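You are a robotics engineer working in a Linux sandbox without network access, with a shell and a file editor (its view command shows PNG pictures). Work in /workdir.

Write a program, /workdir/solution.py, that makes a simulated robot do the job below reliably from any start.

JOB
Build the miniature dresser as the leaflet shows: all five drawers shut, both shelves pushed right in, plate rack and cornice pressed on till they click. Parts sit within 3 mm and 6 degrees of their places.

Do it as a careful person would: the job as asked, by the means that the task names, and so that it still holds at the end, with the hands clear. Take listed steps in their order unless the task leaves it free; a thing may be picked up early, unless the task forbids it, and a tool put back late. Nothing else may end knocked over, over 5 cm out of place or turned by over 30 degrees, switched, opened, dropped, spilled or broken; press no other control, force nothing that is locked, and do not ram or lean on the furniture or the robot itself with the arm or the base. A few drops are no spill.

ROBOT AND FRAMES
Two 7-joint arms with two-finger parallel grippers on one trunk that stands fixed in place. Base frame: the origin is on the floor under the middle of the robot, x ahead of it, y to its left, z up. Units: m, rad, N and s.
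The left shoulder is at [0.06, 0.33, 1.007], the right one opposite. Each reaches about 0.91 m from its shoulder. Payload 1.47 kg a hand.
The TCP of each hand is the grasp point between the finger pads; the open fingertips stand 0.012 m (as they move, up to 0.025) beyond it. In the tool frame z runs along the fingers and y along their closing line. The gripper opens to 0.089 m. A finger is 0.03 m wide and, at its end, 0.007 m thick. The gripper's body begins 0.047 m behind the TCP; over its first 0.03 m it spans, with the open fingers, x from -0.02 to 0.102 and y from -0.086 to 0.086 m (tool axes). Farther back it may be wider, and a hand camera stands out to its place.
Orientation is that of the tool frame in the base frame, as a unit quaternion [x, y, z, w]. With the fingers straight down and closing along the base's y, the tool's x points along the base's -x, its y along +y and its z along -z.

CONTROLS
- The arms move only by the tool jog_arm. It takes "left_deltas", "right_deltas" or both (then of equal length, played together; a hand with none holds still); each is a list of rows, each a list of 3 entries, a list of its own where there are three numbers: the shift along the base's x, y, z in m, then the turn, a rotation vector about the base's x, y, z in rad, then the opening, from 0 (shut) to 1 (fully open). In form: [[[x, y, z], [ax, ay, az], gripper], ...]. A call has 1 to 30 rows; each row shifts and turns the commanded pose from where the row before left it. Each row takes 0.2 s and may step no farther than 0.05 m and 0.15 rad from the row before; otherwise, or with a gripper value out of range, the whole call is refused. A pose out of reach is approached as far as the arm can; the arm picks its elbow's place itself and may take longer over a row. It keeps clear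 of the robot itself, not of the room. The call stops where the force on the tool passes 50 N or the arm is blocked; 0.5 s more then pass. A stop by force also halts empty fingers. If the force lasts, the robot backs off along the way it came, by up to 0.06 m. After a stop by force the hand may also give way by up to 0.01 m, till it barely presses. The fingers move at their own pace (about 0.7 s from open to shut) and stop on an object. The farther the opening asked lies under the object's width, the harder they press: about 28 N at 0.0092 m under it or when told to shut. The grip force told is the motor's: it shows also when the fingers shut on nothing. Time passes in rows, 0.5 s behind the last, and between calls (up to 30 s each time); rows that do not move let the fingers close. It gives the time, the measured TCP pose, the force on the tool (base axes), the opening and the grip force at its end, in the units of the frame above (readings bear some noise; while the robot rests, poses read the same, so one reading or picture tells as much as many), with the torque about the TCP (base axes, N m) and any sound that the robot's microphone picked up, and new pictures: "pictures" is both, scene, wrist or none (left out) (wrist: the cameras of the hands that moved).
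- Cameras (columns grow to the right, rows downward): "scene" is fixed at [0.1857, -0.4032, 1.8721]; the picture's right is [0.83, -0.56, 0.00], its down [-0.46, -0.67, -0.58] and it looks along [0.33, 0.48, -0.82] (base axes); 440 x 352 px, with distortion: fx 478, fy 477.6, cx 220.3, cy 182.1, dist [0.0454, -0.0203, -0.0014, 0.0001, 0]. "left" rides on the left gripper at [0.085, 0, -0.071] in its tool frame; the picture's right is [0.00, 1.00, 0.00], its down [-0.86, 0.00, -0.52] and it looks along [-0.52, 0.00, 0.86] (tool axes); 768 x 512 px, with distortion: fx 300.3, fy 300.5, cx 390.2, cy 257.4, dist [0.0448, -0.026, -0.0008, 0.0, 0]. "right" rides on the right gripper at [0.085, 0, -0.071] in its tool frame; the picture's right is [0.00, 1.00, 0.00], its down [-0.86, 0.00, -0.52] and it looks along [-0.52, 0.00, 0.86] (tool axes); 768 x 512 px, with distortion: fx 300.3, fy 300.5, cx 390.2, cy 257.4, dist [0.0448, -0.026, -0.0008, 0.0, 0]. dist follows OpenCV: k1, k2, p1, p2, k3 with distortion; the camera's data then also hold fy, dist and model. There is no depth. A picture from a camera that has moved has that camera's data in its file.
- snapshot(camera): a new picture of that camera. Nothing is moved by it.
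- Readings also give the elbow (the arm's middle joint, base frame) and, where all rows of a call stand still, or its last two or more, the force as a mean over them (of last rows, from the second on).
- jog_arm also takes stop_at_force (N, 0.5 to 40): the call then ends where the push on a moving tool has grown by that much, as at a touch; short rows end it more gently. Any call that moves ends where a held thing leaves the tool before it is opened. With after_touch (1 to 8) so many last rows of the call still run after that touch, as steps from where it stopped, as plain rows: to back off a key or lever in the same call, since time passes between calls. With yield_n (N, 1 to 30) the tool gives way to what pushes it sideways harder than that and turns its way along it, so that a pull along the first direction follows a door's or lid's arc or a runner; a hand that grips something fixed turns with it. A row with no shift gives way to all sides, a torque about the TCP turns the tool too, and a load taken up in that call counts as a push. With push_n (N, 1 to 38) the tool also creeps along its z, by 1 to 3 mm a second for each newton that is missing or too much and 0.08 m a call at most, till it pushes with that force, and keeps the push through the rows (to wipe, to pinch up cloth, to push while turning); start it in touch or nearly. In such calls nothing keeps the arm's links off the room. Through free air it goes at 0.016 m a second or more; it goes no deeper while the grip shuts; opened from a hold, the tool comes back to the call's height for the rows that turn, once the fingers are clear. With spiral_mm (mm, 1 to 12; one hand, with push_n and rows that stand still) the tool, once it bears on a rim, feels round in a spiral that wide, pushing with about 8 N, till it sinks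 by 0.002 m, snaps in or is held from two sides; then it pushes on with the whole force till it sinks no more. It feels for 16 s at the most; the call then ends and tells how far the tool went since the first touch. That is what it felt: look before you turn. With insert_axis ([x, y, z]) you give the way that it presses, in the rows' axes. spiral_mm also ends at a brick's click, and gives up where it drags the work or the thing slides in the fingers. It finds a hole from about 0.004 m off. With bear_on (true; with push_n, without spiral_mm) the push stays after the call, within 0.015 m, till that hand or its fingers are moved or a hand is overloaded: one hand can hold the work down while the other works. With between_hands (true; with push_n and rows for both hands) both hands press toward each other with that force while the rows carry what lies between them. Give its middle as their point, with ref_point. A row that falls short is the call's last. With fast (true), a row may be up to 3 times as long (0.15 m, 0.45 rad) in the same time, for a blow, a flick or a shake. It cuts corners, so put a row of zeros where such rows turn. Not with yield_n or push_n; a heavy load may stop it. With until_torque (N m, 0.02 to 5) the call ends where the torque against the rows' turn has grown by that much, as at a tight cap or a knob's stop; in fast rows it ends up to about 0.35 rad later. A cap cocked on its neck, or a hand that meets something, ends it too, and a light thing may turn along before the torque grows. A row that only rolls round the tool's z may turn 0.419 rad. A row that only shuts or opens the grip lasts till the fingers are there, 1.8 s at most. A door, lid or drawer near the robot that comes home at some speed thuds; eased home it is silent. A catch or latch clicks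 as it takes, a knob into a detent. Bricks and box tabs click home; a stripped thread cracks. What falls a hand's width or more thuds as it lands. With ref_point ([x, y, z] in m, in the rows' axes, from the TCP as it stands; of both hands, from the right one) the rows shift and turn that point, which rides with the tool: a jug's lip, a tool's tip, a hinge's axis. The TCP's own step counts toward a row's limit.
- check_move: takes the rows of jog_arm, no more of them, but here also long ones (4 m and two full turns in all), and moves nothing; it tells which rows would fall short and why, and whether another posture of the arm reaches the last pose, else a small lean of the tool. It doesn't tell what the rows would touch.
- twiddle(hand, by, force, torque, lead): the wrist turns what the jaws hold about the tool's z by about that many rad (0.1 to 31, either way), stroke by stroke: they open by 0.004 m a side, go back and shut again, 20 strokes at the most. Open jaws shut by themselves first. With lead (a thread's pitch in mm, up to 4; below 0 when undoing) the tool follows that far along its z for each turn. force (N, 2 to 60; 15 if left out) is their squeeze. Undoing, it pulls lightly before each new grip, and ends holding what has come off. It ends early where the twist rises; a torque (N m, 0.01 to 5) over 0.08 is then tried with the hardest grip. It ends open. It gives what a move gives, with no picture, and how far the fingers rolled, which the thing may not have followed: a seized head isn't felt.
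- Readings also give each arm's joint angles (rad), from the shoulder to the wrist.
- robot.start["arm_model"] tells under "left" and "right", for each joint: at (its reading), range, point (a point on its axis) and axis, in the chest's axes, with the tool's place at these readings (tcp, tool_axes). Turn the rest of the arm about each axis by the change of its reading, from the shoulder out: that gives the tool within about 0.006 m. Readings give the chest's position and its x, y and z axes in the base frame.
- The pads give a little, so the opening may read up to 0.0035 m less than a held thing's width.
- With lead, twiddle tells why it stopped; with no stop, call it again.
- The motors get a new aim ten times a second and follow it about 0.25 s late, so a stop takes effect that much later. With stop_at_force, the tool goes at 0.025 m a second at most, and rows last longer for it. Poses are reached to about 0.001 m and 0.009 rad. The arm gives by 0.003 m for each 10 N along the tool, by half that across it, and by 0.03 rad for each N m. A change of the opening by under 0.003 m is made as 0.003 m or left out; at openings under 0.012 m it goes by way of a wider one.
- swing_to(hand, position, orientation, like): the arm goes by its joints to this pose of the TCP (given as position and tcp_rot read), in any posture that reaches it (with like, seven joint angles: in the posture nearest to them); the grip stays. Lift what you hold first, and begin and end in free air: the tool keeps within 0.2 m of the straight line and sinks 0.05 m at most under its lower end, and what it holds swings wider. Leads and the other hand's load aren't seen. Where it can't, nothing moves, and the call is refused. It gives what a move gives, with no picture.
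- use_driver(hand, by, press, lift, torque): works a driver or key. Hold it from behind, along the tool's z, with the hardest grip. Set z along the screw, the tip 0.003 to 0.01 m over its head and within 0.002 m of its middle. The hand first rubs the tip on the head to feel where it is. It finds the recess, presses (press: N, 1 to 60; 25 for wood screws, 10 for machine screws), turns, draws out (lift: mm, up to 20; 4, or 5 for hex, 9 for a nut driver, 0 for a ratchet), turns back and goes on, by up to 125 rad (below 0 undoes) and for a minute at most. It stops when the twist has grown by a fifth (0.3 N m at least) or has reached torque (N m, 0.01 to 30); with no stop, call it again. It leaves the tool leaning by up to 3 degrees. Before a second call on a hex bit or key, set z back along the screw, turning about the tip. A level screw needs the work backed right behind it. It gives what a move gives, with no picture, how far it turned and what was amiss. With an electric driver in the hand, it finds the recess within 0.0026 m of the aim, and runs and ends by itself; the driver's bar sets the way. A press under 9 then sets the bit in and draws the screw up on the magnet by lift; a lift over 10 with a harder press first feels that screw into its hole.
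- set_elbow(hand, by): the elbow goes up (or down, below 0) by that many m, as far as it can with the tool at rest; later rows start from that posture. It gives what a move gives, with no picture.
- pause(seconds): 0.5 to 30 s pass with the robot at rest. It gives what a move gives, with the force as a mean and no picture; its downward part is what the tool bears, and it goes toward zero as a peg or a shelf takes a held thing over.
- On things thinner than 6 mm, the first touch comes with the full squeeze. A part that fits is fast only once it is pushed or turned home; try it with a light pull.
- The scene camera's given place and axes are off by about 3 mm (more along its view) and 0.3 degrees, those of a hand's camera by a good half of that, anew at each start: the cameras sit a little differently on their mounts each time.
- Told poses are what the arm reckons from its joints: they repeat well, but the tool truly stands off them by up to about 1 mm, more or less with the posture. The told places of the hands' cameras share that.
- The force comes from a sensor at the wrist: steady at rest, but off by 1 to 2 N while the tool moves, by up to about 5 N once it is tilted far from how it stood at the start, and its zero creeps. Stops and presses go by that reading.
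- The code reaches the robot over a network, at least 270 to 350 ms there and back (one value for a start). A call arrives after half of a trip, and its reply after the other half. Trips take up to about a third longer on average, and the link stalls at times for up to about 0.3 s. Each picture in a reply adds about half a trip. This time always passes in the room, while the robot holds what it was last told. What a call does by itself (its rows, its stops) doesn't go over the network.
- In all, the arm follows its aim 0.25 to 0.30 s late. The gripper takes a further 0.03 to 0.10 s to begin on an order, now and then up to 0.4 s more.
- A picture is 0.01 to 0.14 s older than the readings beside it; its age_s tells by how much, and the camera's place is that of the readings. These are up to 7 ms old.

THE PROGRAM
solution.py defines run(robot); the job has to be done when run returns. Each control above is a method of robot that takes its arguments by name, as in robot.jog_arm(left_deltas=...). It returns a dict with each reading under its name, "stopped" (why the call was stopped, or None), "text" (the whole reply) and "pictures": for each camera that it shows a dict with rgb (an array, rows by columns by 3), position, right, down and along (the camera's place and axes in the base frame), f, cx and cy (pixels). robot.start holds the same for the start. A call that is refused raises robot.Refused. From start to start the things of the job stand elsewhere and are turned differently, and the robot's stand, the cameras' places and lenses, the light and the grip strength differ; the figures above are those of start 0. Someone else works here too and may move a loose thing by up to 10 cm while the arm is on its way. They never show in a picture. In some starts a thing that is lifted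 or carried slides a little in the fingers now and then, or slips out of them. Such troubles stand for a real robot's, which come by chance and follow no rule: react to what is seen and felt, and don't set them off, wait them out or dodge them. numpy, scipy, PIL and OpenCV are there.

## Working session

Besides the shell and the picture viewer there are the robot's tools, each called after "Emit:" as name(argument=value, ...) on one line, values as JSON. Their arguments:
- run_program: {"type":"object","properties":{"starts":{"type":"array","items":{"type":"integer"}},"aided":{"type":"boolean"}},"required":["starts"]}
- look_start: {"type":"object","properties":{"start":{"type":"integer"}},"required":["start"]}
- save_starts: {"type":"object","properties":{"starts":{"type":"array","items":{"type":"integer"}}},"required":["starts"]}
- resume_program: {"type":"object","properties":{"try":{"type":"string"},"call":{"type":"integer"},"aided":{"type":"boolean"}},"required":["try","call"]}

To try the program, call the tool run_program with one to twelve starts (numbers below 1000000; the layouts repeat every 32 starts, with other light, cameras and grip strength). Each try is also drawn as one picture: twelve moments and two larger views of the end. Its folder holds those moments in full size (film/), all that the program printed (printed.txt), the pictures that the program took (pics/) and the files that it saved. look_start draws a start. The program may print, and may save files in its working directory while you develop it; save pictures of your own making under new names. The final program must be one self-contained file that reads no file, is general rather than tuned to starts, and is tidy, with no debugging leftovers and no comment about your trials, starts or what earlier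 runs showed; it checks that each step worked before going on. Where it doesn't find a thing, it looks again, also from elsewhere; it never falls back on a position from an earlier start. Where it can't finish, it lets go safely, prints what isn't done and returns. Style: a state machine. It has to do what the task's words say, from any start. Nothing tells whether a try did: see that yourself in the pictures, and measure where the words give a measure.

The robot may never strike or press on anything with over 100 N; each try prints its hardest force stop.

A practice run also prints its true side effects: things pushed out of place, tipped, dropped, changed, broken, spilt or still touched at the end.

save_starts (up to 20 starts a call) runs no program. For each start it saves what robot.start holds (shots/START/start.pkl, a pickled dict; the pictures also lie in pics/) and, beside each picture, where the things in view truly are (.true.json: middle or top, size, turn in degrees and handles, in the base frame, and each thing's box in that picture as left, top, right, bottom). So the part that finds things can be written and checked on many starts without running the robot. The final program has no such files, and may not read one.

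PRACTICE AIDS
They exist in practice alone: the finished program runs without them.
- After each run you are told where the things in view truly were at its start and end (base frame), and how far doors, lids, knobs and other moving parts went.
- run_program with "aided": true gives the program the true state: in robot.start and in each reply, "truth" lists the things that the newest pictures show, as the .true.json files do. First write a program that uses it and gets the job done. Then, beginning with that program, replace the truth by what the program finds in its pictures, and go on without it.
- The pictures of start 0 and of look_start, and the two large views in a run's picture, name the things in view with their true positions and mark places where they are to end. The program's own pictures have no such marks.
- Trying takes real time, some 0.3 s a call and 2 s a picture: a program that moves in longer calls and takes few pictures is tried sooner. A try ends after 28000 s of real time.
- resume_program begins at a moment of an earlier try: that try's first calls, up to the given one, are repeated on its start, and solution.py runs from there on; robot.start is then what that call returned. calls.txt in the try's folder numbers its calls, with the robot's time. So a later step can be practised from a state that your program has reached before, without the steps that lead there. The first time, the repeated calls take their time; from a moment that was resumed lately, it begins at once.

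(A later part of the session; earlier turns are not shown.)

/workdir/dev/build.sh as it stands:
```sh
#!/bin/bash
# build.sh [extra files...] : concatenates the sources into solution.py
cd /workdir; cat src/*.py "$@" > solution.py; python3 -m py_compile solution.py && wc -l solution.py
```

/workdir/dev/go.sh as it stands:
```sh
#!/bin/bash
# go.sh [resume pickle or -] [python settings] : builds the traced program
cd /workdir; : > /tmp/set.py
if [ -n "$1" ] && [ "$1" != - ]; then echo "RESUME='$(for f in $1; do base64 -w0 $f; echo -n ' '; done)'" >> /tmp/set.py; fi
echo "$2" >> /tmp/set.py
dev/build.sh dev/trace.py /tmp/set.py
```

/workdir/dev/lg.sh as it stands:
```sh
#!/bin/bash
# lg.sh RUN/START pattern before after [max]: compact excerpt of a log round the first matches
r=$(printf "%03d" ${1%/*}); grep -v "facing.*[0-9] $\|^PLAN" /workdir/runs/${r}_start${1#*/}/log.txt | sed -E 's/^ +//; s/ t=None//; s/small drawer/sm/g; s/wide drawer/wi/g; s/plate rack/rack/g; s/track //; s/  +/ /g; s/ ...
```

```bash
cd /workdir; grep -nE "tips None" runs/02[6-9]_start*/log.txt | cut -d: -f1 | sort | uniq -c; W=170 dev/lg.sh 28/41 "can't be lined up" 22 2 1; cat dev/core.py | head -20
```

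```text
      2 runs/027_start23/log.txt
      2 runs/027_start29/log.txt
      1 runs/027_start8/log.txt
      2 runs/028_start41/log.txt
      1 runs/028_start42/log.txt
      1 runs/029_start45/log.txt
      1 runs/029_start48/log.txt
      1 runs/029_start52/log.txt
      1 runs/029_start57/log.txt
      1 runs/029_start62/log.txt
      1 runs/029_start73/log.txt
v35 wi left [0.8 9.1 1.1|0.3 0 0.1] r1.09 TRUTH off 10mm yaw -0 tilt 1
measure v35 [0.4 -39.2 -0.6|1.5 -0.1 -0.4] left 40 aside 0.9 ang 1.6 dresser [-0.1 -1.0 0.5|-0.4 0 0.2]
v36 wi left [-0.5 -9.2 -0.9|-1.5 -0.1 0] r0.97
v36 base [0 0.5 0.1|0.4 0.2 -0.1] r1.04
tie v37 base True [-0.43 -0.96 -0.82]
v37 wi left [3.8 -3.5 4.0|-2.6 3.3 6.4] r1.10 TRUTH off 7mm yaw 6 tilt 5
measure v37 [2.8 -62.4 3.7|-4.7 2.9 5.4] left 65.2 aside 2.1 ang 7.8 dresser [0 0.6 0.1|0.4 0.2 -0.2]
v38 wi left [-1.9 -1.0 0.4|-0.2 -2.0 -4.1] r0.93 TRUTH off 6mm yaw 1 tilt -2
v38 base [0.1 0.1 0|-0.2 -0.2 0.2] r1.07
tie v39 base True [ 0.06 -0.12 0.08]
v39 wi left [1.2 1.7 -1.5|2.1 0.1 0] r1.09 TRUTH off 7mm yaw 1 tilt -1
measure v39 [-0.4 -50.4 -0.6|0.3 -1.7 -4.4] left 52.7 aside 3.1 ang 4.7 dresser [-0.2 0 0|-0.2 -0.1 0.2]
v40 wi left [0.1 -0.5 0.2|-0.2 0 0] r0.89 TRUTH off 8mm yaw 1 tilt -2
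v40 base [0.2 -0.5 -0.2|-0.4 0.2 0.1] r1.06
tie v41 base True [ 0.05 -1.07 0.35]
v41 wi left [-0.2 0.5 -1.0|1.6 0 0] r1.09 TRUTH off 8mm yaw 1 tilt -2
measure v41 [-2.1 -48.3 -2.5|3.8 -0.3 -0.3] left 50.2 aside 2.0 ang 3.8 dresser [0.4 0.2 -0.4|-0.3 0.2 0.1]
v42 wi left [-4.0 -2.3 3.0|-3.7 -0.3 -0.3] r1.01 TRUTH off 5mm yaw 1 tilt 4
v42 base [-0.2 -0.6 0.2|0.2 -0.1 0.2] r1.15
tie v43 base True [ 0.24 -1.14 0.22]
v43 wi left [1.6 3.8 -3.7|3.6 -0.7 -0.7] r1.04
measure v43 [-2.2 -48.5 -1.7|-0.1 -0.5 -1.1] left 49.1 aside 2.6 ang 1.2 dresser [-0.2 -0.3 0.1|0.2 -0.1 0.2]
TROUBLE the right wi can't be lined up call 144 v 43
RECOVER right wi call 144 cpu 105
DELIVER right wi call 144 cpu 105
import pickle,glob,sys,time,json
for _f in sorted(glob.glob('/workdir/src/[1-9]*.py')): exec(compile(open(_f).read(),_f,'exec'))
np.set_printoptions(precision=4,suppress=True,linewidth=170)
def cam_of(p): return pose(p['position'],Rotation.from_matrix(np.column_stack([p['right'],p['down'],p['along']])).as_matrix())
def sheet(ims,cols,out='/workdir/dev/v/a.png'):
    ims=list(ims)
    while len(ims)%cols: ims.append(ims[0]*0)
    cv2.imwrite(out,np.vstack([np.hstack(ims[i:i+cols]) for i in range(0,len(ims),cols)])[...,::-1])
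def overlay(view,things,size=(760,400),pad=15,gamma=1.0,full=False,others=()):
    U=[Trace(t,view,[o for o in [*things,*others] if o is not t],5000).uv for t in things]
    U=np.vstack(U); H,W=view.image.shape[:2]
    if full or len(U)==0: lo,hi=np.array([0,0]),np.array([W,H])
    else: lo=np.clip(U.min(0)-pad,0,[W-8,H-8]).astype(int); hi=np.clip(U.max(0)+pad,8,[W,H]).astype(int)
    sc=min(size[0]/(hi[0]-lo[0]),size[1]/(hi[1]-lo[1]))
    im=(255*(np.clip(view.image,0,255)/255)**gamma).astype(np.uint8)
    im=cv2.resize(im[lo[1]:hi[1],lo[0]:hi[0]],None,fx=sc,fy=sc,interpolation=cv2.INTER_CUBIC)
    for u in (U-lo+0.5)*sc-0.5: cv2.circle(im,(int(u[0]*16),int(u[1]*16)),13,(255,0,0),-1,cv2.LINE_AA,4)
    im=np.ascontiguousarray(im[::-1,::-1])
    o=np.zeros((size[1],size[0],3),np.uint8); o[:im.shape[0],:im.shape[1]]=im[:size[1],:size[0]]
    return o
```

```bash
cd /workdir; cp -r src /tmp/src_030; dev/go.sh - "MAX_STEPS=190"
```

```text
3006 solution.py
```

Emit:
run_program(starts=[49,67,71,105,77,85,40,46,47,51,55,56], aided=true)

```text
start 49: the program ran to its end; ended at 2080 s after 707 calls; force stops 0; side effects: none; picture: runs/030_start49/film.png
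truly, at the start (base frame, m): dresser base middle [0.696, 0.14, 0.765], turned 12.0 degrees; small dresser drawer middle [0.852, 0.442, 0.738], turned 48.0 degrees; small dresser drawer middle [0.746, 0.365, 0.738], turned -114.0 degrees; small dresser drawer middle [0.712, 0.241, 0.738], turned -130.0 degrees; wide dresser drawer middle [0.635, 0.404, 0.743], turned 98.0 degrees; wide dresser drawer middle [0.597, 0.27, 0.743], turned 103.0 degrees; dresser shelf middle [0.651, -0.065, 0.748], turned -90.0 degrees; dresser shelf middle [0.697, -0.066, 0.748], turned -91.0 degrees; plate rack middle [0.826, -0.119, 0.747], turned 29.0 degrees; dresser cornice middle [0.594, -0.098, 0.739], turned -82.0 degrees; eared end slat middle [0.676, -0.219, 0.744], turned -90.0 degrees; eared end slat middle [0.676, -0.255, 0.744], turned -90.0 degrees; eared end slat middle [0.676, -0.291, 0.744], turned -90.0 degrees
truly, at the end (base frame, m): dresser base middle [0.677, 0.092, 0.765], turned -124.0 degrees; small dresser drawer middle [0.651, 0.061, 0.782], turned -124.0 degrees; small dresser drawer middle [0.673, 0.094, 0.782], turned -124.0 degrees; small dresser drawer middle [0.696, 0.129, 0.782], turned -124.0 degrees; wide dresser drawer middle [0.656, 0.069, 0.757], turned -124.0 degrees; wide dresser drawer middle [0.69, 0.12, 0.757], turned -123.0 degrees; dresser shelf middle [0.68, -0.057, 0.737], turned 166.0 degrees; dresser shelf middle [0.684, 0.088, 0.836], turned -124.0 degrees; plate rack middle [0.685, 0.087, 0.845], turned -124.0 degrees; dresser cornice middle [0.594, -0.098, 0.739], turned -82.0 degrees
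truly, parts that move: door lever turns from 0 (shut) to 40 (open) degrees: -0 at the start, -0 to -0 on the way, -0 at the end
DELIVER: the shelf doesn't show in the right hand
DELIVER: the shelf has slipped out of the right hand
Not done: upper shelf, cornice
done 7 cpu 988 calls 704 views 168 []

start 67: the program ran to its end; ended at 1348 s after 584 calls; force stops 0; side effects: none; picture: runs/030_start67/film.png
truly, at the start (base frame, m): dresser base middle [0.686, 0.096, 0.765], turned 136.0 degrees; small dresser drawer middle [0.776, 0.375, 0.738], turned -119.0 degrees; small dresser drawer middle [0.673, 0.351, 0.738], turned -35.0 degrees; small dresser drawer middle [0.648, 0.215, 0.738], turned -84.0 degrees; wide dresser drawer middle [0.649, 0.457, 0.743], turned 178.0 degrees; wide dresser drawer middle [0.594, 0.296, 0.743], turned -67.0 degrees; dresser shelf middle [0.655, -0.065, 0.748], turned -87.0 degrees; dresser shelf middle [0.709, -0.065, 0.748], turned -90.0 degrees; plate rack middle [0.79, -0.065, 0.787], turned -90.0 degrees; dresser cornice middle [0.593, -0.064, 0.739], turned -98.0 degrees; door lever middle [0.389, 0.622, 1.021], turned to -0.0 degrees (shut 0.0, open 40.0)
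truly, at the end (base frame, m): dresser base middle [0.666, 0.097, 0.765], turned -102.0 degrees; small dresser drawer middle [0.653, 0.058, 0.782], turned -102.0 degrees; small dresser drawer middle [0.662, 0.098, 0.782], turned -102.0 degrees; small dresser drawer middle [0.671, 0.137, 0.782], turned -102.0 degrees; wide dresser drawer middle [0.655, 0.068, 0.757], turned -103.0 degrees; wide dresser drawer middle [0.668, 0.127, 0.757], turned -102.0 degrees; dresser shelf middle [0.674, 0.095, 0.836], turned -102.0 degrees; dresser shelf middle [0.674, 0.094, 0.864], turned -102.0 degrees; plate rack middle [0.675, 0.095, 0.845], turned -102.0 degrees; dresser cornice middle [0.672, 0.095, 0.9], turned -102.0 degrees; door lever middle [0.389, 0.622, 1.021], turned to -0.0 degrees (shut 0.0, open 40.0)
truly, parts that move: door lever turns from 0 (shut) to 40 (open) degrees: -0 at the start, -0 to -0 on the way, -0 at the end; door turns from 0 (shut) to 100 (open) degrees: 0 at the start, 0 to 0 on the way, 0 at the end
FETCH: the small drawer isn't where it was
DELIVER: the plate rack has slipped out of the left hand
The dresser is built.
done 9 cpu 383 calls 584 views 126 []

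start 71: the program ran to its end; ended at 1289 s after 534 calls; force stops 0; side effects: none; picture: runs/030_start71/film.png
truly, at the start (base frame, m): dresser base middle [0.633, 0.059, 0.765], turned 138.0 degrees; small dresser drawer middle [0.755, 0.353, 0.738], turned -54.0 degrees; small dresser drawer middle [0.743, 0.143, 0.738], turned -81.0 degrees; small dresser drawer middle [0.753, 0.244, 0.738], turned -75.0 degrees; wide dresser drawer middle [0.596, 0.346, 0.743], turned 16.0 degrees; wide dresser drawer middle [0.642, 0.191, 0.743], turned -162.0 degrees; dresser shelf middle [0.651, -0.115, 0.748], turned -90.0 degrees; dresser shelf middle [0.698, -0.115, 0.748], turned -87.0 degrees; plate rack middle [0.833, -0.184, 0.747], turned 176.0 degrees; dresser cornice middle [0.573, -0.112, 0.739], turned 95.0 degrees
truly, at the end (base frame, m): dresser base middle [0.632, 0.054, 0.765], turned -115.0 degrees; small dresser drawer middle [0.628, 0.056, 0.782], turned -115.0 degrees; small dresser drawer middle [0.645, 0.093, 0.782], turned -115.0 degrees; small dresser drawer middle [0.611, 0.019, 0.782], turned -116.0 degrees; wide dresser drawer middle [0.615, 0.028, 0.757], turned -116.0 degrees; wide dresser drawer middle [0.641, 0.084, 0.757], turned -115.0 degrees; dresser shelf middle [0.639, 0.051, 0.836], turned -115.0 degrees; dresser shelf middle [0.639, 0.05, 0.864], turned -115.0 degrees; plate rack middle [0.64, 0.05, 0.845], turned -115.0 degrees; dresser cornice middle [0.638, 0.051, 0.9], turned -115.0 degrees; door middle [0.1, 0.572, 0.999], turned to 0.0 degrees (shut 0.0, open 100.0)
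truly, parts that move: door turns from 0 (shut) to 100 (open) degrees: 0 at the start, 0 to 0 on the way, 0 at the end; door lever turns from 0 (shut) to 40 (open) degrees: -0 at the start, -0 to -0 on the way, -0 at the end
FETCH: the left hand didn't get hold of the small drawer
The dresser is built.
done 9 cpu 390 calls 534 views 115 []

start 105: the program ran to its end; ended at 1248 s after 542 calls; force stops 0; side effects: none; picture: runs/030_start105/film.png
truly, at the start (base frame, m): dresser base middle [0.662, 0.032, 0.765], turned 22.0 degrees; small dresser drawer middle [0.64, 0.271, 0.738], turned -149.0 degrees; small dresser drawer middle [0.749, 0.199, 0.738], turned 110.0 degrees; small dresser drawer middle [0.763, 0.125, 0.738], turned -111.0 degrees; wide dresser drawer middle [0.636, 0.377, 0.743], turned -109.0 degrees; wide dresser drawer middle [0.637, 0.152, 0.743], turned 129.0 degrees; dresser shelf middle [0.651, -0.165, 0.748], turned -90.0 degrees; dresser shelf middle [0.709, -0.165, 0.748], turned -90.0 degrees; plate rack middle [0.79, -0.165, 0.787], turned -90.0 degrees; dresser cornice middle [0.578, -0.132, 0.739], turned -115.0 degrees
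truly, at the end (base frame, m): dresser base middle [0.68, 0.029, 0.765], turned -125.0 degrees; small dresser drawer middle [0.677, 0.031, 0.782], turned -125.0 degrees; small dresser drawer middle [0.7, 0.065, 0.782], turned -125.0 degrees; small dresser drawer middle [0.654, -0.002, 0.782], turned -126.0 degrees; wide dresser drawer middle [0.659, 0.006, 0.757], turned -125.0 degrees; wide dresser drawer middle [0.695, 0.057, 0.757], turned -125.0 degrees; dresser shelf middle [0.687, 0.025, 0.864], turned -125.0 degrees; dresser shelf middle [0.687, 0.025, 0.836], turned -125.0 degrees; plate rack middle [0.688, 0.024, 0.845], turned -125.0 degrees; dresser cornice middle [0.686, 0.026, 0.9], turned -125.0 degrees; door lever middle [0.389, 0.522, 1.021], turned to -0.0 degrees (shut 0.0, open 40.0); door middle [0.1, 0.522, 0.999], turned to 0.0 degrees (shut 0.0, open 100.0)
truly, parts that move: door turns from 0 (shut) to 100 (open) degrees: 0 at the start, 0 to 0 on the way, 0 at the end; door lever turns from 0 (shut) to 40 (open) degrees: -0 at the start, -0 to -0 on the way, -0 at the end
The dresser is built.
done 9 cpu 315 calls 542 views 120 []

start 77: the program ran to its end; ended at 1395 s after 631 calls; force stops 0; side effects: none; picture: runs/030_start77/film.png
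truly, at the start (base frame, m): dresser base middle [0.664, -0.011, 0.765], turned -72.0 degrees; small dresser drawer middle [0.77, 0.392, 0.738], turned -86.0 degrees; small dresser drawer middle [0.749, 0.223, 0.738], turned 179.0 degrees; small dresser drawer middle [0.684, 0.166, 0.738], turned 11.0 degrees; wide dresser drawer middle [0.616, 0.263, 0.743], turned 157.0 degrees; wide dresser drawer middle [0.618, 0.125, 0.743], turned -93.0 degrees; dresser shelf middle [0.659, -0.167, 0.748], turned -92.0 degrees; dresser shelf middle [0.709, -0.165, 0.748], turned -90.0 degrees; plate rack middle [0.78, 0.039, 0.744], turned -91.0 degrees; dresser cornice middle [0.573, -0.031, 0.739], turned 85.0 degrees; door lever middle [0.389, 0.522, 1.021], turned to -0.0 degrees (shut 0.0, open 40.0); eared end slat middle [0.676, -0.319, 0.744], turned -90.0 degrees; eared end slat middle [0.676, -0.355, 0.744], turned -90.0 degrees
truly, at the end (base frame, m): dresser base middle [0.635, 0.03, 0.765], turned -125.0 degrees; small dresser drawer middle [0.608, -0.001, 0.782], turned -125.0 degrees; small dresser drawer middle [0.632, 0.032, 0.782], turned -125.0 degrees; small dresser drawer middle [0.655, 0.066, 0.782], turned -125.0 degrees; wide dresser drawer middle [0.649, 0.058, 0.757], turned -125.0 degrees; wide dresser drawer middle [0.614, 0.007, 0.757], turned -125.0 degrees; dresser shelf middle [0.642, 0.026, 0.864], turned -125.0 degrees; dresser shelf middle [0.642, 0.026, 0.836], turned -125.0 degrees; plate rack middle [0.643, 0.025, 0.845], turned -125.0 degrees; dresser cornice middle [0.641, 0.027, 0.9], turned -125.0 degrees; door middle [0.1, 0.522, 0.999], turned to 0.0 degrees (shut 0.0, open 100.0)
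truly, parts that move: door lever turns from 0 (shut) to 40 (open) degrees: -0 at the start, -0 to -0 on the way, -0 at the end; door turns from 0 (shut) to 100 (open) degrees: 0 at the start, 0 to 0 on the way, 0 at the end
DELIVER: the plate rack can't be lined up
The dresser is built.
done 9 cpu 365 calls 631 views 148 []

start 85: the program ran to its end; ended at 1238 s after 537 calls; force stops 0; side effects: none; picture: runs/030_start85/film.png
truly, at the start (base frame, m): dresser base middle [0.601, 0.229, 0.765], turned -9.0 degrees; small dresser drawer middle [0.738, 0.518, 0.738], turned 22.0 degrees; small dresser drawer middle [0.772, 0.414, 0.738], turned -105.0 degrees; small dresser drawer middle [0.743, 0.185, 0.738], turned 79.0 degrees; wide dresser drawer middle [0.624, 0.466, 0.743], turned 54.0 degrees; wide dresser drawer middle [0.607, 0.326, 0.743], turned -114.0 degrees; dresser shelf middle [0.651, -0.015, 0.748], turned -90.0 degrees; dresser shelf middle [0.697, -0.014, 0.748], turned -88.0 degrees; plate rack middle [0.798, -0.079, 0.748], turned 162.0 degrees; dresser cornice middle [0.586, 0.062, 0.739], turned 105.0 degrees; door lever middle [0.389, 0.672, 1.021], turned to -0.0 degrees (shut 0.0, open 40.0); eared end slat middle [0.676, -0.169, 0.744], turned -90.0 degrees
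truly, at the end (base frame, m): dresser base middle [0.629, 0.095, 0.765], turned -125.0 degrees; small dresser drawer middle [0.602, 0.064, 0.782], turned -126.0 degrees; small dresser drawer middle [0.625, 0.097, 0.782], turned -125.0 degrees; small dresser drawer middle [0.648, 0.131, 0.782], turned -125.0 degrees; wide dresser drawer middle [0.607, 0.072, 0.757], turned -125.0 degrees; wide dresser drawer middle [0.643, 0.123, 0.757], turned -125.0 degrees; dresser shelf middle [0.636, 0.091, 0.864], turned -125.0 degrees; dresser shelf middle [0.635, 0.09, 0.836], turned -125.0 degrees; plate rack middle [0.636, 0.09, 0.845], turned -125.0 degrees; dresser cornice middle [0.634, 0.091, 0.9], turned -125.0 degrees; door lever middle [0.389, 0.672, 1.021], turned to -0.0 degrees (shut 0.0, open 40.0)
truly, parts that move: door lever turns from 0 (shut) to 40 (open) degrees: -0 at the start, -0 to -0 on the way, -0 at the end
FETCH: the cornice isn't where it was
DELIVER: the shelf has slipped out of the left hand
The dresser is built.
done 9 cpu 325 calls 537 views 116 []

start 40: the program ran to its end; ended at 1723 s after 708 calls; force stops 0; side effects: none; picture: runs/030_start40/film.png
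truly, at the start (base frame, m): dresser base middle [0.664, 0.06, 0.765], turned 133.0 degrees; small dresser drawer middle [0.697, 0.364, 0.738], turned 11.0 degrees; small dresser drawer middle [0.686, 0.292, 0.738], turned -95.0 degrees; small dresser drawer middle [0.638, 0.187, 0.738], turned 1.0 degrees; wide dresser drawer middle [0.615, 0.417, 0.743], turned -148.0 degrees; wide dresser drawer middle [0.556, 0.245, 0.743], turned -32.0 degrees; dresser shelf middle [0.601, -0.115, 0.748], turned -90.0 degrees; dresser shelf middle [0.659, -0.115, 0.748], turned -90.0 degrees; plate rack middle [0.837, -0.114, 0.746], turned 13.0 degrees; dresser cornice middle [0.525, -0.026, 0.739], turned -92.0 degrees; door lever middle [0.339, 0.572, 1.021], turned to -0.0 degrees (shut 0.0, open 40.0); eared end slat middle [0.626, -0.269, 0.744], turned -90.0 degrees; eared end slat middle [0.626, -0.305, 0.744], turned -90.0 degrees; eared end slat middle [0.626, -0.341, 0.744], turned -90.0 degrees; eared end slat middle [0.74, -0.269, 0.744], turned -90.0 degrees
truly, at the end (base frame, m): dresser base middle [0.615, 0.058, 0.765], turned -124.0 degrees; small dresser drawer middle [0.589, 0.026, 0.782], turned -125.0 degrees; small dresser drawer middle [0.612, 0.06, 0.782], turned -124.0 degrees; small dresser drawer middle [0.635, 0.093, 0.782], turned -124.0 degrees; wide dresser drawer middle [0.595, 0.034, 0.757], turned -125.0 degrees; wide dresser drawer middle [0.629, 0.085, 0.757], turned -124.0 degrees; dresser shelf middle [0.622, 0.053, 0.864], turned -124.0 degrees; dresser shelf middle [0.622, 0.053, 0.836], turned -124.0 degrees; plate rack middle [0.623, 0.052, 0.845], turned -124.0 degrees; dresser cornice middle [0.621, 0.054, 0.9], turned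 -124.0 degrees; door lever middle [0.339, 0.572, 1.021], turned to -0.0 degrees (shut 0.0, open 40.0)
truly, parts that move: door lever turns from 0 (shut) to 40 (open) degrees: -0 at the start, -0 to -0 on the way, -0 at the end; door turns from 0 (shut) to 100 (open) degrees: 0 at the start, 0 to 0 on the way, 0 at the end
DELIVER: the cornice has slipped out of the left hand
DELIVER: the small drawer has slipped out of the left hand
The dresser is built.
done 9 cpu 630 calls 708 views 159 []

start 46: the program ran to its end; ended at 1262 s after 564 calls; force stops 0; side effects: none; picture: runs/030_start46/film.png
truly, at the start (base frame, m): dresser base middle [0.7, 0.115, 0.765], turned -172.0 degrees; small dresser drawer middle [0.685, 0.449, 0.738], turned -95.0 degrees; small dresser drawer middle [0.699, 0.362, 0.738], turned -84.0 degrees; small dresser drawer middle [0.756, 0.268, 0.738], turned -133.0 degrees; wide dresser drawer middle [0.595, 0.411, 0.743], turned -55.0 degrees; wide dresser drawer middle [0.665, 0.251, 0.743], turned 33.0 degrees; dresser shelf middle [0.643, -0.065, 0.748], turned -87.0 degrees; dresser shelf middle [0.709, -0.065, 0.748], turned -90.0 degrees; plate rack middle [0.79, -0.065, 0.787], turned -90.0 degrees; dresser cornice middle [0.566, 0.031, 0.739], turned -91.0 degrees; door lever middle [0.389, 0.622, 1.021], turned to -0.0 degrees (shut 0.0, open 40.0)
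truly, at the end (base frame, m): dresser base middle [0.68, 0.094, 0.765], turned -125.0 degrees; small dresser drawer middle [0.654, 0.063, 0.782], turned -125.0 degrees; small dresser drawer middle [0.677, 0.096, 0.782], turned -125.0 degrees; small dresser drawer middle [0.701, 0.13, 0.782], turned -125.0 degrees; wide dresser drawer middle [0.659, 0.071, 0.757], turned -125.0 degrees; wide dresser drawer middle [0.695, 0.121, 0.757], turned -125.0 degrees; dresser shelf middle [0.687, 0.089, 0.864], turned -125.0 degrees; dresser shelf middle [0.687, 0.09, 0.836], turned -125.0 degrees; plate rack middle [0.688, 0.089, 0.845], turned -125.0 degrees; dresser cornice middle [0.686, 0.09, 0.9], turned -125.0 degrees; door lever middle [0.389, 0.622, 1.021], turned to -0.0 degrees (shut 0.0, open 40.0)
truly, parts that move: door lever turns from 0 (shut) to 40 (open) degrees: -0 at the start, -0 to -0 on the way, -0 at the end
The dresser is built.
done 9 cpu 347 calls 564 views 127 []

start 47: the program ran to its end; ended at 1243 s after 535 calls; force stops 0; side effects: none; picture: runs/030_start47/film.png
truly, at the start (base frame, m): dresser base middle [0.679, 0.037, 0.765], turned -119.0 degrees; small dresser drawer middle [0.623, 0.267, 0.738], turned 55.0 degrees; small dresser drawer middle [0.736, 0.293, 0.738], turned -167.0 degrees; small dresser drawer middle [0.561, 0.075, 0.738], turned -79.0 degrees; wide dresser drawer middle [0.564, 0.412, 0.743], turned 95.0 degrees; wide dresser drawer middle [0.539, 0.182, 0.743], turned 87.0 degrees; dresser shelf middle [0.601, -0.115, 0.748], turned -90.0 degrees; dresser shelf middle [0.659, -0.115, 0.748], turned -90.0 degrees; plate rack middle [0.731, -0.132, 0.75], turned 96.0 degrees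; dresser cornice middle [0.524, -0.095, 0.739], turned 86.0 degrees; door lever middle [0.339, 0.572, 1.021], turned to -0.0 degrees (shut 0.0, open 40.0); eared end slat middle [0.626, -0.269, 0.744], turned -90.0 degrees
truly, at the end (base frame, m): dresser base middle [0.65, 0.05, 0.765], turned -136.0 degrees; small dresser drawer middle [0.676, 0.082, 0.782], turned -136.0 degrees; small dresser drawer middle [0.647, 0.053, 0.782], turned -136.0 degrees; small dresser drawer middle [0.618, 0.025, 0.782], turned -136.0 degrees; wide dresser drawer middle [0.625, 0.032, 0.757], turned -136.0 degrees; wide dresser drawer middle [0.669, 0.075, 0.757], turned -135.0 degrees; dresser shelf middle [0.655, 0.045, 0.864], turned -136.0 degrees; dresser shelf middle [0.656, 0.044, 0.836], turned -136.0 degrees; plate rack middle [0.657, 0.043, 0.845], turned -136.0 degrees; dresser cornice middle [0.654, 0.046, 0.9], turned -136.0 degrees
truly, parts that move: door lever turns from 0 (shut) to 40 (open) degrees: -0 at the start, -0 to -0 on the way, -0 at the end
FETCH: the small drawer has slipped out of the left hand
The dresser is built.
done 9 cpu 348 calls 535 views 117 []

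start 51: the program ran to its end; ended at 1386 s after 596 calls; force stops 0; side effects: none; picture: runs/030_start51/film.png
truly, at the start (base frame, m): dresser base middle [0.521, 0.025, 0.765], turned -83.0 degrees; small dresser drawer middle [0.715, 0.366, 0.738], turned -18.0 degrees; small dresser drawer middle [0.637, 0.234, 0.738], turned 125.0 degrees; small dresser drawer middle [0.624, 0.161, 0.738], turned 88.0 degrees; wide dresser drawer middle [0.544, 0.245, 0.743], turned 121.0 degrees; wide dresser drawer middle [0.541, 0.153, 0.743], turned 24.0 degrees; dresser shelf middle [0.612, -0.165, 0.748], turned -88.0 degrees; dresser shelf middle [0.659, -0.165, 0.748], turned -90.0 degrees; plate rack middle [0.697, 0.033, 0.744], turned 116.0 degrees; dresser cornice middle [0.523, -0.207, 0.739], turned 67.0 degrees; door lever middle [0.339, 0.522, 1.021], turned to -0.0 degrees (shut 0.0, open 40.0); eared end slat middle [0.626, -0.319, 0.744], turned -90.0 degrees; eared end slat middle [0.626, -0.355, 0.744], turned -90.0 degrees; eared end slat middle [0.626, -0.391, 0.744], turned -90.0 degrees
truly, at the end (base frame, m): dresser base middle [0.585, 0.094, 0.765], turned -126.0 degrees; small dresser drawer middle [0.557, 0.063, 0.782], turned -127.0 degrees; small dresser drawer middle [0.606, 0.129, 0.782], turned -126.0 degrees; small dresser drawer middle [0.582, 0.096, 0.782], turned -126.0 degrees; wide dresser drawer middle [0.563, 0.072, 0.757], turned -127.0 degrees; wide dresser drawer middle [0.6, 0.121, 0.757], turned -126.0 degrees; dresser shelf middle [0.592, 0.089, 0.836], turned -126.0 degrees; dresser shelf middle [0.591, 0.089, 0.864], turned -126.0 degrees; plate rack middle [0.593, 0.088, 0.845],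 turned -126.0 degrees; dresser cornice middle [0.59, 0.09, 0.9], turned -126.0 degrees; door lever middle [0.339, 0.522, 1.021], turned to -0.0 degrees (shut 0.0, open 40.0); door middle [0.05, 0.522, 0.999], turned to 0.0 degrees (shut 0.0, open 100.0)
truly, parts that move: door lever turns from 0 (shut) to 40 (open) degrees: -0 at the start, -0 to -0 on the way, -0 at the end; door turns from 0 (shut) to 100 (open) degrees: 0 at the start, 0 to 0 on the way, 0 at the end
DELIVER: the robot refused a move (it found no way there; nothing moved)
The dresser is built.
done 9 cpu 585 calls 590 views 126 []

start 55: the program ran to its end; ended at 1257 s after 562 calls; force stops 0; side effects: none; picture: runs/030_start55/film.png
truly, at the start (base frame, m): dresser base middle [0.7, -0.012, 0.765], turned -93.0 degrees; small dresser drawer middle [0.58, 0.277, 0.738], turned 31.0 degrees; small dresser drawer middle [0.69, 0.24, 0.738], turned -97.0 degrees; small dresser drawer middle [0.629, 0.07, 0.738], turned -92.0 degrees; wide dresser drawer middle [0.545, 0.197, 0.743], turned 104.0 degrees; wide dresser drawer middle [0.549, 0.092, 0.743], turned -166.0 degrees; dresser shelf middle [0.596, -0.165, 0.748], turned -97.0 degrees; dresser shelf middle [0.659, -0.165, 0.748], turned -90.0 degrees; plate rack middle [0.712, -0.248, 0.749], turned -147.0 degrees; dresser cornice middle [0.552, 0.004, 0.739], turned 174.0 degrees; door lever middle [0.339, 0.522, 1.021], turned to -0.0 degrees (shut 0.0, open 40.0); eared end slat middle [0.626, -0.319, 0.744], turned -90.0 degrees; eared end slat middle [0.626, -0.355, 0.744], turned -90.0 degrees; eared end slat middle [0.626, -0.391, 0.744], turned -90.0 degrees; eared end slat middle [0.74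, -0.319, 0.744], turned -90.0 degrees
truly, at the end (base frame, m): dresser base middle [0.691, 0.073, 0.765], turned -123.0 degrees; small dresser drawer middle [0.687, 0.075, 0.782], turned -123.0 degrees; small dresser drawer middle [0.709, 0.109, 0.782], turned -124.0 degrees; small dresser drawer middle [0.665, 0.041, 0.782], turned -124.0 degrees; wide dresser drawer middle [0.704, 0.101, 0.757], turned -123.0 degrees; wide dresser drawer middle [0.67, 0.05, 0.757], turned -124.0 degrees; dresser shelf middle [0.698, 0.069, 0.864], turned -123.0 degrees; dresser shelf middle [0.697, 0.069, 0.836], turned -123.0 degrees; plate rack middle [0.699, 0.068, 0.845], turned -123.0 degrees; dresser cornice middle [0.696, 0.07, 0.9], turned -123.0 degrees; door lever middle [0.339, 0.522, 1.021], turned to -0.0 degrees (shut 0.0, open 40.0); door middle [0.05, 0.522, 0.999], turned to 0.0 degrees (shut 0.0, open 100.0)
truly, parts that move: door lever turns from 0 (shut) to 40 (open) degrees: -0 at the start, -0 to -0 on the way, -0 at the end; door turns from 0 (shut) to 100 (open) degrees: 0 at the start, 0 to 0 on the way, 0 at the end
FETCH: the wide drawer isn't where it was
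FETCH: the small drawer has slipped out of the left hand
The dresser is built.
done 9 cpu 341 calls 561 views 128 []

start 56: the program ran to its end; ended at 1415 s after 652 calls; force stops 0; side effects: none; picture: runs/030_start56/film.png
truly, at the start (base frame, m): dresser base middle [0.629, 0.048, 0.765], turned 90.0 degrees; small dresser drawer middle [0.695, 0.41, 0.738], turned 134.0 degrees; small dresser drawer middle [0.694, 0.283, 0.738], turned -176.0 degrees; small dresser drawer middle [0.699, 0.166, 0.738], turned -73.0 degrees; wide dresser drawer middle [0.584, 0.32, 0.743], turned -89.0 degrees; wide dresser drawer middle [0.595, 0.222, 0.743], turned 20.0 degrees; dresser shelf middle [0.601, -0.115, 0.748], turned -90.0 degrees; dresser shelf middle [0.659, -0.115, 0.748], turned -90.0 degrees; plate rack middle [0.75, -0.154, 0.748], turned 156.0 degrees; dresser cornice middle [0.54, -0.018, 0.739], turned -101.0 degrees; door lever middle [0.339, 0.572, 1.021], turned to -0.0 degrees (shut 0.0, open 40.0); eared end slat middle [0.626, -0.269, 0.744], turned -90.0 degrees; eared end slat middle [0.626, -0.305, 0.744], turned -90.0 degrees; eared end slat middle [0.626, -0.341, 0.744], turned -90.0 degrees; eared end slat middle [0.74, -0.269, 0.744], turned -90.0 degrees; eared end slat middle [0.74, -0.305, 0.744], turned -90.0 degrees
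truly, at the end (base frame, m): dresser base middle [0.619, 0.051, 0.765], turned -125.0 degrees; small dresser drawer middle [0.592, 0.02, 0.782], turned -125.0 degrees; small dresser drawer middle [0.616, 0.054, 0.782], turned -125.0 degrees; small dresser drawer middle [0.639, 0.088, 0.782], turned -124.0 degrees; wide dresser drawer middle [0.598, 0.028, 0.757], turned -125.0 degrees; wide dresser drawer middle [0.633, 0.079, 0.757], turned -125.0 degrees; dresser shelf middle [0.625, 0.047, 0.836], turned -125.0 degrees; dresser shelf middle [0.626, 0.047, 0.864], turned -125.0 degrees; plate rack middle [0.627, 0.046, 0.845], turned -125.0 degrees; dresser cornice middle [0.625, 0.048, 0.9], turned -124.0 degrees; door lever middle [0.339, 0.572, 1.021], turned to -0.0 degrees (shut 0.0, open 40.0)
truly, parts that move: door lever turns from 0 (shut) to 40 (open) degrees: -0 at the start, -0 to -0 on the way, -0 at the end; door turns from 0 (shut) to 100 (open) degrees: 0 at the start, 0 to 0 on the way, 0 at the end
FETCH: the left hand didn't get hold of the cornice
DELIVER: the right small drawer can't be lined up
The dresser is built.
done 9 cpu 386 calls 652 views 143 []
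```

```bash
cd /workdir; W=260 dev/lg.sh 30/49 "shelf doesn't show" 12 50 1; cat src/35_find.py
```

```text
relax right 1 [0.3 0.2 1.9]
CHECK lower shelf call 407 t=920.5 cpu 225
v80 base [-1.0 -1.4 -1.3|-0.1 0 0.2] r1.09
gauge v80 lower shelf 0.7
FETCH upper shelf call 412 cpu 228
move shelf r c2.7 pick 1,24,4.71,3.14 g[-11. 12. 22.] o40 -> l 2,11,1.57,0 g[ 31. -19. 6.] at [ 0.63 05 0.88] slot left 6 o21
v81 shelf [0.4 0.4 0.2|0.8 -0.5 0] r1.24
closed 24.5 (24.3..24.3) [-0.25 0.11 1.01]
v82 shelf right [-0.1 0.1 -0.9|0 0.4 0] r1.19
DELIVER upper shelf call 422 cpu 239
move shelf r c2.5 pick - g[-11. 12. 23.] o34 -> l 2,11,1.57,0 g[ 31. -19. 6.] at [ 0.63 05 0.88] slot left 6 o21
v83 shelf right FAILED [0 0 0|0 0 0] r0.06 TRUTH off 128mm yaw 0 tilt -87
TROUBLE the shelf doesn't show in the right hand call 424 v 83
RECOVER upper shelf call 424 cpu 245
DELIVER upper shelf call 424 cpu 245
move shelf r c2.5 pick - g[-11. 12. 23.] o34 -> l 2,11,1.57,0 g[ 31. -19. 6.] at [ 0.63 05 0.88] slot left 6 o21
call 425 swing_to STOP stopped (right hand): the held thing left the tool; the commanded pose is now the measured one [] {} [([-1.1, -0.1, 0.2], 88.8), ([1.0, 0.2, 2.9], 0.0)]
swing right calls 1 len 0.60 dev 0.60 [1.03, 0.47, -0.52, 1.96, 1.9, 0.16, 1.25] [1.31, 0.67, -0.88, 2.0, 1.94, 0.39, 1.4]
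LOSE shelf (0.627 038 0.854 y-135 t46) v 83
TROUBLE the shelf has slipped out of the right hand call 425 v 83
RECOVER upper shelf call 425 t=974.1 cpu 249
SURVEY upper shelf call 425 t=974.1 cpu 249
v84 cornice [0.9 -0.3 0.3|0 0 0] r1.19
facing shelf 0 -> 99 TURNED
found [('shelf', '(0.679 059 0.738 y166 t156)', 99)]
FETCH upper shelf call 434 cpu 268
move shelf NONE
LOSE shelf (0.677 068 0.748 y166 t156) v 85
SURVEY upper shelf call 434 cpu 269
found []
SURVEY upper shelf call 438 cpu 331
found [('shelf', '(0.681 057 0.733 y166 t160)', 329)]
FETCH upper shelf call 464 cpu 351
move shelf NONE
LOSE shelf (0.678 067 0.742 y166 t160) v 94
SURVEY upper shelf call 464 cpu 352
found []
SURVEY upper shelf call 469 cpu 424
found [('shelf', '(0.681 057 0.733 y166 t160)', 331)]
FETCH upper shelf call 494 cpu 448
move shelf NONE
LOSE shelf (0.678 067 0.742 y166 t160) v 103
SURVEY upper shelf call 494 cpu 449
found [('shelf', '(0.680 058 0.736 y166 t156)', 201)]
FETCH upper shelf call 499 cpu 458
move shelf NONE
LOSE shelf (0.678 066 0.746 y166 t156) v 105
SURVEY upper shelf call 499 cpu 459
facing shelf 0 -> 202 TURNED
found [('shelf', '(0.680 058 0.736 y166 t156)', 202)]
FETCH upper shelf call 505 cpu 467
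move shelf NONE
LOSE shelf (0.678 066 0.746 y166 t156) v 107
SURVEY upper shelf call 505 cpu 468
found []
SURVEY upper shelf call 511 cpu 530
found [('shelf', '(0.681 058 0.733 y166 t160)', 332)]
FETCH upper shelf call 536 cpu 550
move shelf NONE
LOSE shelf (0.678 067 0.742 y166 t160) v 116
SURVEY upper shelf call 536 cpu 551
found [('shelf', '(0.680 058 0.736 y166 t157)', 200)]
FETCH upper shelf call 541 cpu 559


# ---------------------------------------------------------------- finding shapes in pictures

def edge_field(view):
    """For each pixel a complex number: how clear an edge is there, and twice the heading that it has if level."""
    gx, gy = (cv2.Sobel(view.image, cv2.CV_32F, *order, scale=0.125) for order in ((1, 0), (0, 1)))
    tensor = (gx * gx - gy * gy).sum(2) + 2j * (gx * gy).sum(2)
    size = np.abs(tensor).astype(np.float32) + 1e-6
    clear = size / (size + (1.2 * view.grain) ** 2) * size / cv2.dilate(size, np.ones((3, 3)))
    across = np.sqrt(tensor / size)
    rows, columns = np.indices(size.shape)
    x, y = (columns - view.centre[0]) / view.focus[0], (rows - view.centre[1]) / view.focus[1]
    normal = np.stack([across.real, across.imag, -x * across.real - y * across.imag], -1) @ view.camera[:2, :3].T
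    field = -(normal[..., 0] + 1j * normal[..., 1]) ** 2
    field *= clear / (np.abs(field) + 1e-9)
    return np.dstack([field.real, field.imag]).astype(np.float32)


class Relief:
    """The edges of some views, laid over a level grid at any height."""

    def __init__(self, views, low, high, rim, cell=2 * MM):
        self.views, self.cell, self.low = views, cell, np.asarray(low[:2]) - rim
        self.rim = round(rim / cell)
        self.shape = tuple(np.rint((np.asarray(high[:2]) + rim - self.low) / cell).astype(int))
        self.spots = np.moveaxis(np.indices(self.shape), 0, -1) * cell + self.low
        self.fields, self.layers = [self.prepare(view) for view in views], {}

    def prepare(self, view):
        """A view's widened edges, with a weight that is zero where a hand is in the way."""
        middle = np.append(self.spots.mean((0, 1)), TABLE_TOP)
        blur = np.clip(0.8 * self.cell * view.focus[0] / np.linalg.norm(view.camera[:3, 3] - middle), 1, 2.5)
        field = cv2.GaussianBlur(edge_field(view), (0, 0), blur) * (1.6 * blur)
        field /= np.maximum(1, np.linalg.norm(field, axis=2, keepdims=True))
        height, width = field.shape[:2]
        uv = np.moveaxis(np.mgrid[2:height:4, 2:width:4][::-1], 0, -1)
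        rays = np.dstack([(uv - view.centre) / view.focus, np.ones(uv.shape[:2])]).reshape(-1, 3)
        free = ~view.screens.hides(view.camera[:3, 3], apply(view.camera, rays * 2))
        free = cv2.resize(free.reshape(uv.shape[:2]).astype(np.float32), (width, height))[..., None]
        return np.dstack([field * free, free]).astype(np.float32)

    def layer(self, number):
        if number not in self.layers:
            points = np.dstack([self.spots, np.full(self.shape, number * self.cell)])[::4, ::4]
            total = np.zeros((*self.shape, 3), np.float32)
            to_fine = np.float32([[4, 0, 0], [0, 4, 0]])
            for view, field in zip(self.views, self.fields):
                q = apply(inv(view.camera), points)
                sharpness = np.minimum(1, (self.cell * view.focus[0] / np.linalg.norm(q, axis=2) / 2) ** 2)
                coarse = np.dstack([view.pixels(q), sharpness * (np.hypot(q[..., 0], q[..., 1]) < 1.5 * q[..., 2])])
                fine = cv2.warpAffine(np.clip(coarse, -1e4, 1e4).astype(np.float32), to_fine, self.shape[::-1],
                                      borderMode=cv2.BORDER_REPLICATE)
                total += cv2.remap(field, fine[..., 0], fine[..., 1], cv2.INTER_LINEAR) * fine[..., 2:]
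            self.layers[number] = np.ascontiguousarray(np.moveaxis(total[..., :2] / (total[..., 2:] + 0.05), 2, 0))
        return self.layers[number]

    def candidates(self, shape, rest, yaws, count):
        """The likeliest poses of a shape that lies as in rest, but shifted and turned; each with a score."""
        points, dirs = apply(rest, shape.points), shape.dirs @ rest[:3, :3].T
        eyes = apply(inv(rest), [rest[:3, 3] + 0.3 * EZ + 0.15 * level(a) for a in np.arange(5) * 72 * DEG])
        shown = np.mean([~shape.hides(eye, shape.points) for eye in eyes], 0) > 0.7
        usable = np.flatnonzero(shown & (np.abs(dirs[:, 2]) < 0.5))
        usable = np.random.default_rng(0).permutation(usable)[:70]
        points, slants = points[usable], 2 * np.arctan2(dirs[usable, 1], dirs[usable, 0])
        layers = [self.layer(round(z / self.cell)) for z in points[:, 2]]
        rows, columns = np.array(self.shape) - 2 * self.rim
        best, best_yaw = np.full((rows, columns), -np.inf, np.float32), np.zeros((rows, columns))
        for yaw in yaws:
            score = np.zeros((rows, columns), np.float32)
            cells = np.clip(np.rint(apply(turn(EZ * yaw), points)[:, :2] / self.cell).astype(int), -self.rim, self.rim) + self.rim
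            for layer, (i, j), slant in zip(layers, cells, slants + 2 * yaw):
                for plane, share in zip(layer, (np.cos(slant), np.sin(slant))):
                    cv2.scaleAdd(plane[i:i + rows, j:j + columns], share, score, score)
            best_yaw[score > best] = yaw
            best = np.maximum(best, score)
        peaks = np.argwhere(best == cv2.dilate(best, np.ones((9, 9))))
        peaks = peaks[np.argsort(-best[tuple(peaks.T)])[:count]]
        return [(best[i, j] / len(points), upright(*self.spots[i + self.rim, j + self.rim], 0, best_yaw[i, j]) @ rest) for i, j in peaks]


# Each colour's warmth and greenness, taken against the table's, and how much the warmth varies.
TINTS = {"table": (0.0, 0.0, 0.08), "green": (0.29, 0.125, 0.1), "white": (0.39, 0.0, 0.1), "beige": (0.55, 0.025, 0.11),
         "yellow": (0.77, 0.075, 0.14), "brown": (0.85, 0.01, 0.15), "tan": (0.75, 0.02, 0.17)}


def tint(colours):
    red, green, blue = np.log(colours + 6).T
    return np.column_stack([red - blue, green - (red + blue) / 2])


def table_tint(view, bench):
    """The tint of the bare table in a view, or None if too little of it shows."""
    spots = apply(bench, np.random.default_rng(0).uniform((0, -1, 0), (0.4, 0, 0), (1500, 3)))
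    tints = tint(view.colours(spots[view.shows(spots)]))
    bluest = tints[tints[:, 0] < min(-0.1, np.percentile(tints[:, 0], 60))] if len(tints) else tints
    return np.median(bluest, 0) if len(bluest) > 60 else None


def colour_votes(thing, view, others, frame=None):
    """For each pixel on a thing, how much its colour speaks for the thing (up to 1) or against it (down to -1).

    Strong light washes the parts out to white, and the darker table only to a light blue.
    """
    T = thing.pose_in(view)
    q = apply(inv(view.camera) @ (T if frame is None else frame), thing.shape.corners(5 * MM))
    if q[:, 2].min() < 0.02:
        return np.zeros(0)
    step = max(1 / view.focus[0], np.ptp(q[:, :2] / q[:, 2:], axis=0).prod() ** 0.5 / 90)
    x, y = (np.arange(max(-1.3, line.min()), min(1.3, line.max()), step) for line in (q[:, :2] / q[:, 2:]).T)
    rays = np.stack(np.meshgrid(x, y, [1.0]), -1).reshape(-1, 3)
    own = inv(T) @ view.camera
    solids, depth = thing.shape.first_hit(own[:3, 3], rays @ own[:3, :3].T)
    spots = apply(view.camera, rays[solids >= 0] * depth[solids >= 0, None])
    seen = view.shows(spots, [other for other in others if other is not thing])
    colours = view.colours(spots[seen])
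    tints = tint(colours) - view.table

    def density(expected):
        return np.exp(-0.5 * (((tints[:, 0] - expected[..., 0]) / expected[..., 2]) ** 2 + ((tints[:, 1] - expected[..., 1]) / 0.035) ** 2))
    expected = np.array([TINTS[colour] for colour in thing.shape.colours])[solids[solids >= 0][seen]]
    odds = np.log(density(expected) + 0.02) - np.log(2 * density(np.array(TINTS["table"])) + 0.15)
    washed = (colours > 0.9 * view.white).any(1) & (tints[:, 0] > 0.15)
    return np.clip(odds / 2, np.where(washed, 0.4, -1), 1) * (colours.max(1) > 18)


def rating(thing, views, others):
    """How well edges and colours agree with a thing: about 1 where it is there, under 0.7 where it isn't."""
    votes = np.concatenate([colour_votes(thing, view, others) for view in views])
    return support(thing, views, others, 1.2) + 0.3 * votes.sum() / (np.abs(votes).sum() + 5)


def facing_votes(thing, twin, view, others):
    """How much more a view speaks for a thing as it is than for the same thing turned by twin."""
    def votes(one, frame):
        total = 0.5 * colour_votes(one, view, others, frame).sum()
        for trace in traces_of(one, [view], others, 9999):
            places, strength = trace.match(2)
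            total += (trace.weight * (strength * np.exp(-0.5 * (places / 1.2) ** 2) - 0.55)).sum()
        return total

    margins = []
    for T in (thing.T, thing.T @ twin):
        one = thing.at(T)
        refine([one], [view], [spread(1, 1)], others, reaches=(2, 1.5))
        margins.append(votes(one, one.pose_in(view)) - votes(one.at(one.T @ twin), one.pose_in(view)))
    return (margins[0] - margins[1]) / 2


def knob_votes(drawer, twin, view, others):
    """How much more a view speaks for a drawer as it is than for the same one turned by twin, going by its brown knob."""
    spots = np.array(list(itertools.product((-1.5, -0.75, 0, 0.75, 1.5), (-5.5, -4.5, -3.5), (-1.5, 0, 1.5)))) * MM + EZ * drawer.shape.centre[2]

    def votes(T):
        eye = apply(inv(T), view.camera[:3, 3])
        points = np.array([apply(T, spots + EX * aside) for aside in (0, -6.5 * MM, 6.5 * MM)])
        seen = view.shows(points.reshape(-1, 3), others).reshape(3, -1).all(0) & ~Blocks(drawer.kind.blocks.rows[:-1]).hides(eye, spots)
        if seen.mean() < 0.6:
            return 0
        warmth = np.array([tint(view.colours(line[seen]))[:, 0] for line in points])
        contrast, ray = np.percentile(warmth[0] - warmth[1:].max(0), 80), eye - spots.mean(0)
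        would_show = abs(unit(ray)[0]) < 0.75 and np.linalg.norm(ray) < 0.4
        return 130 * (contrast > 0.16) - 65 * (contrast < 0.08 and would_show)
    return votes(drawer.pose_in(view)) - votes(drawer.pose_in(view) @ twin)
```

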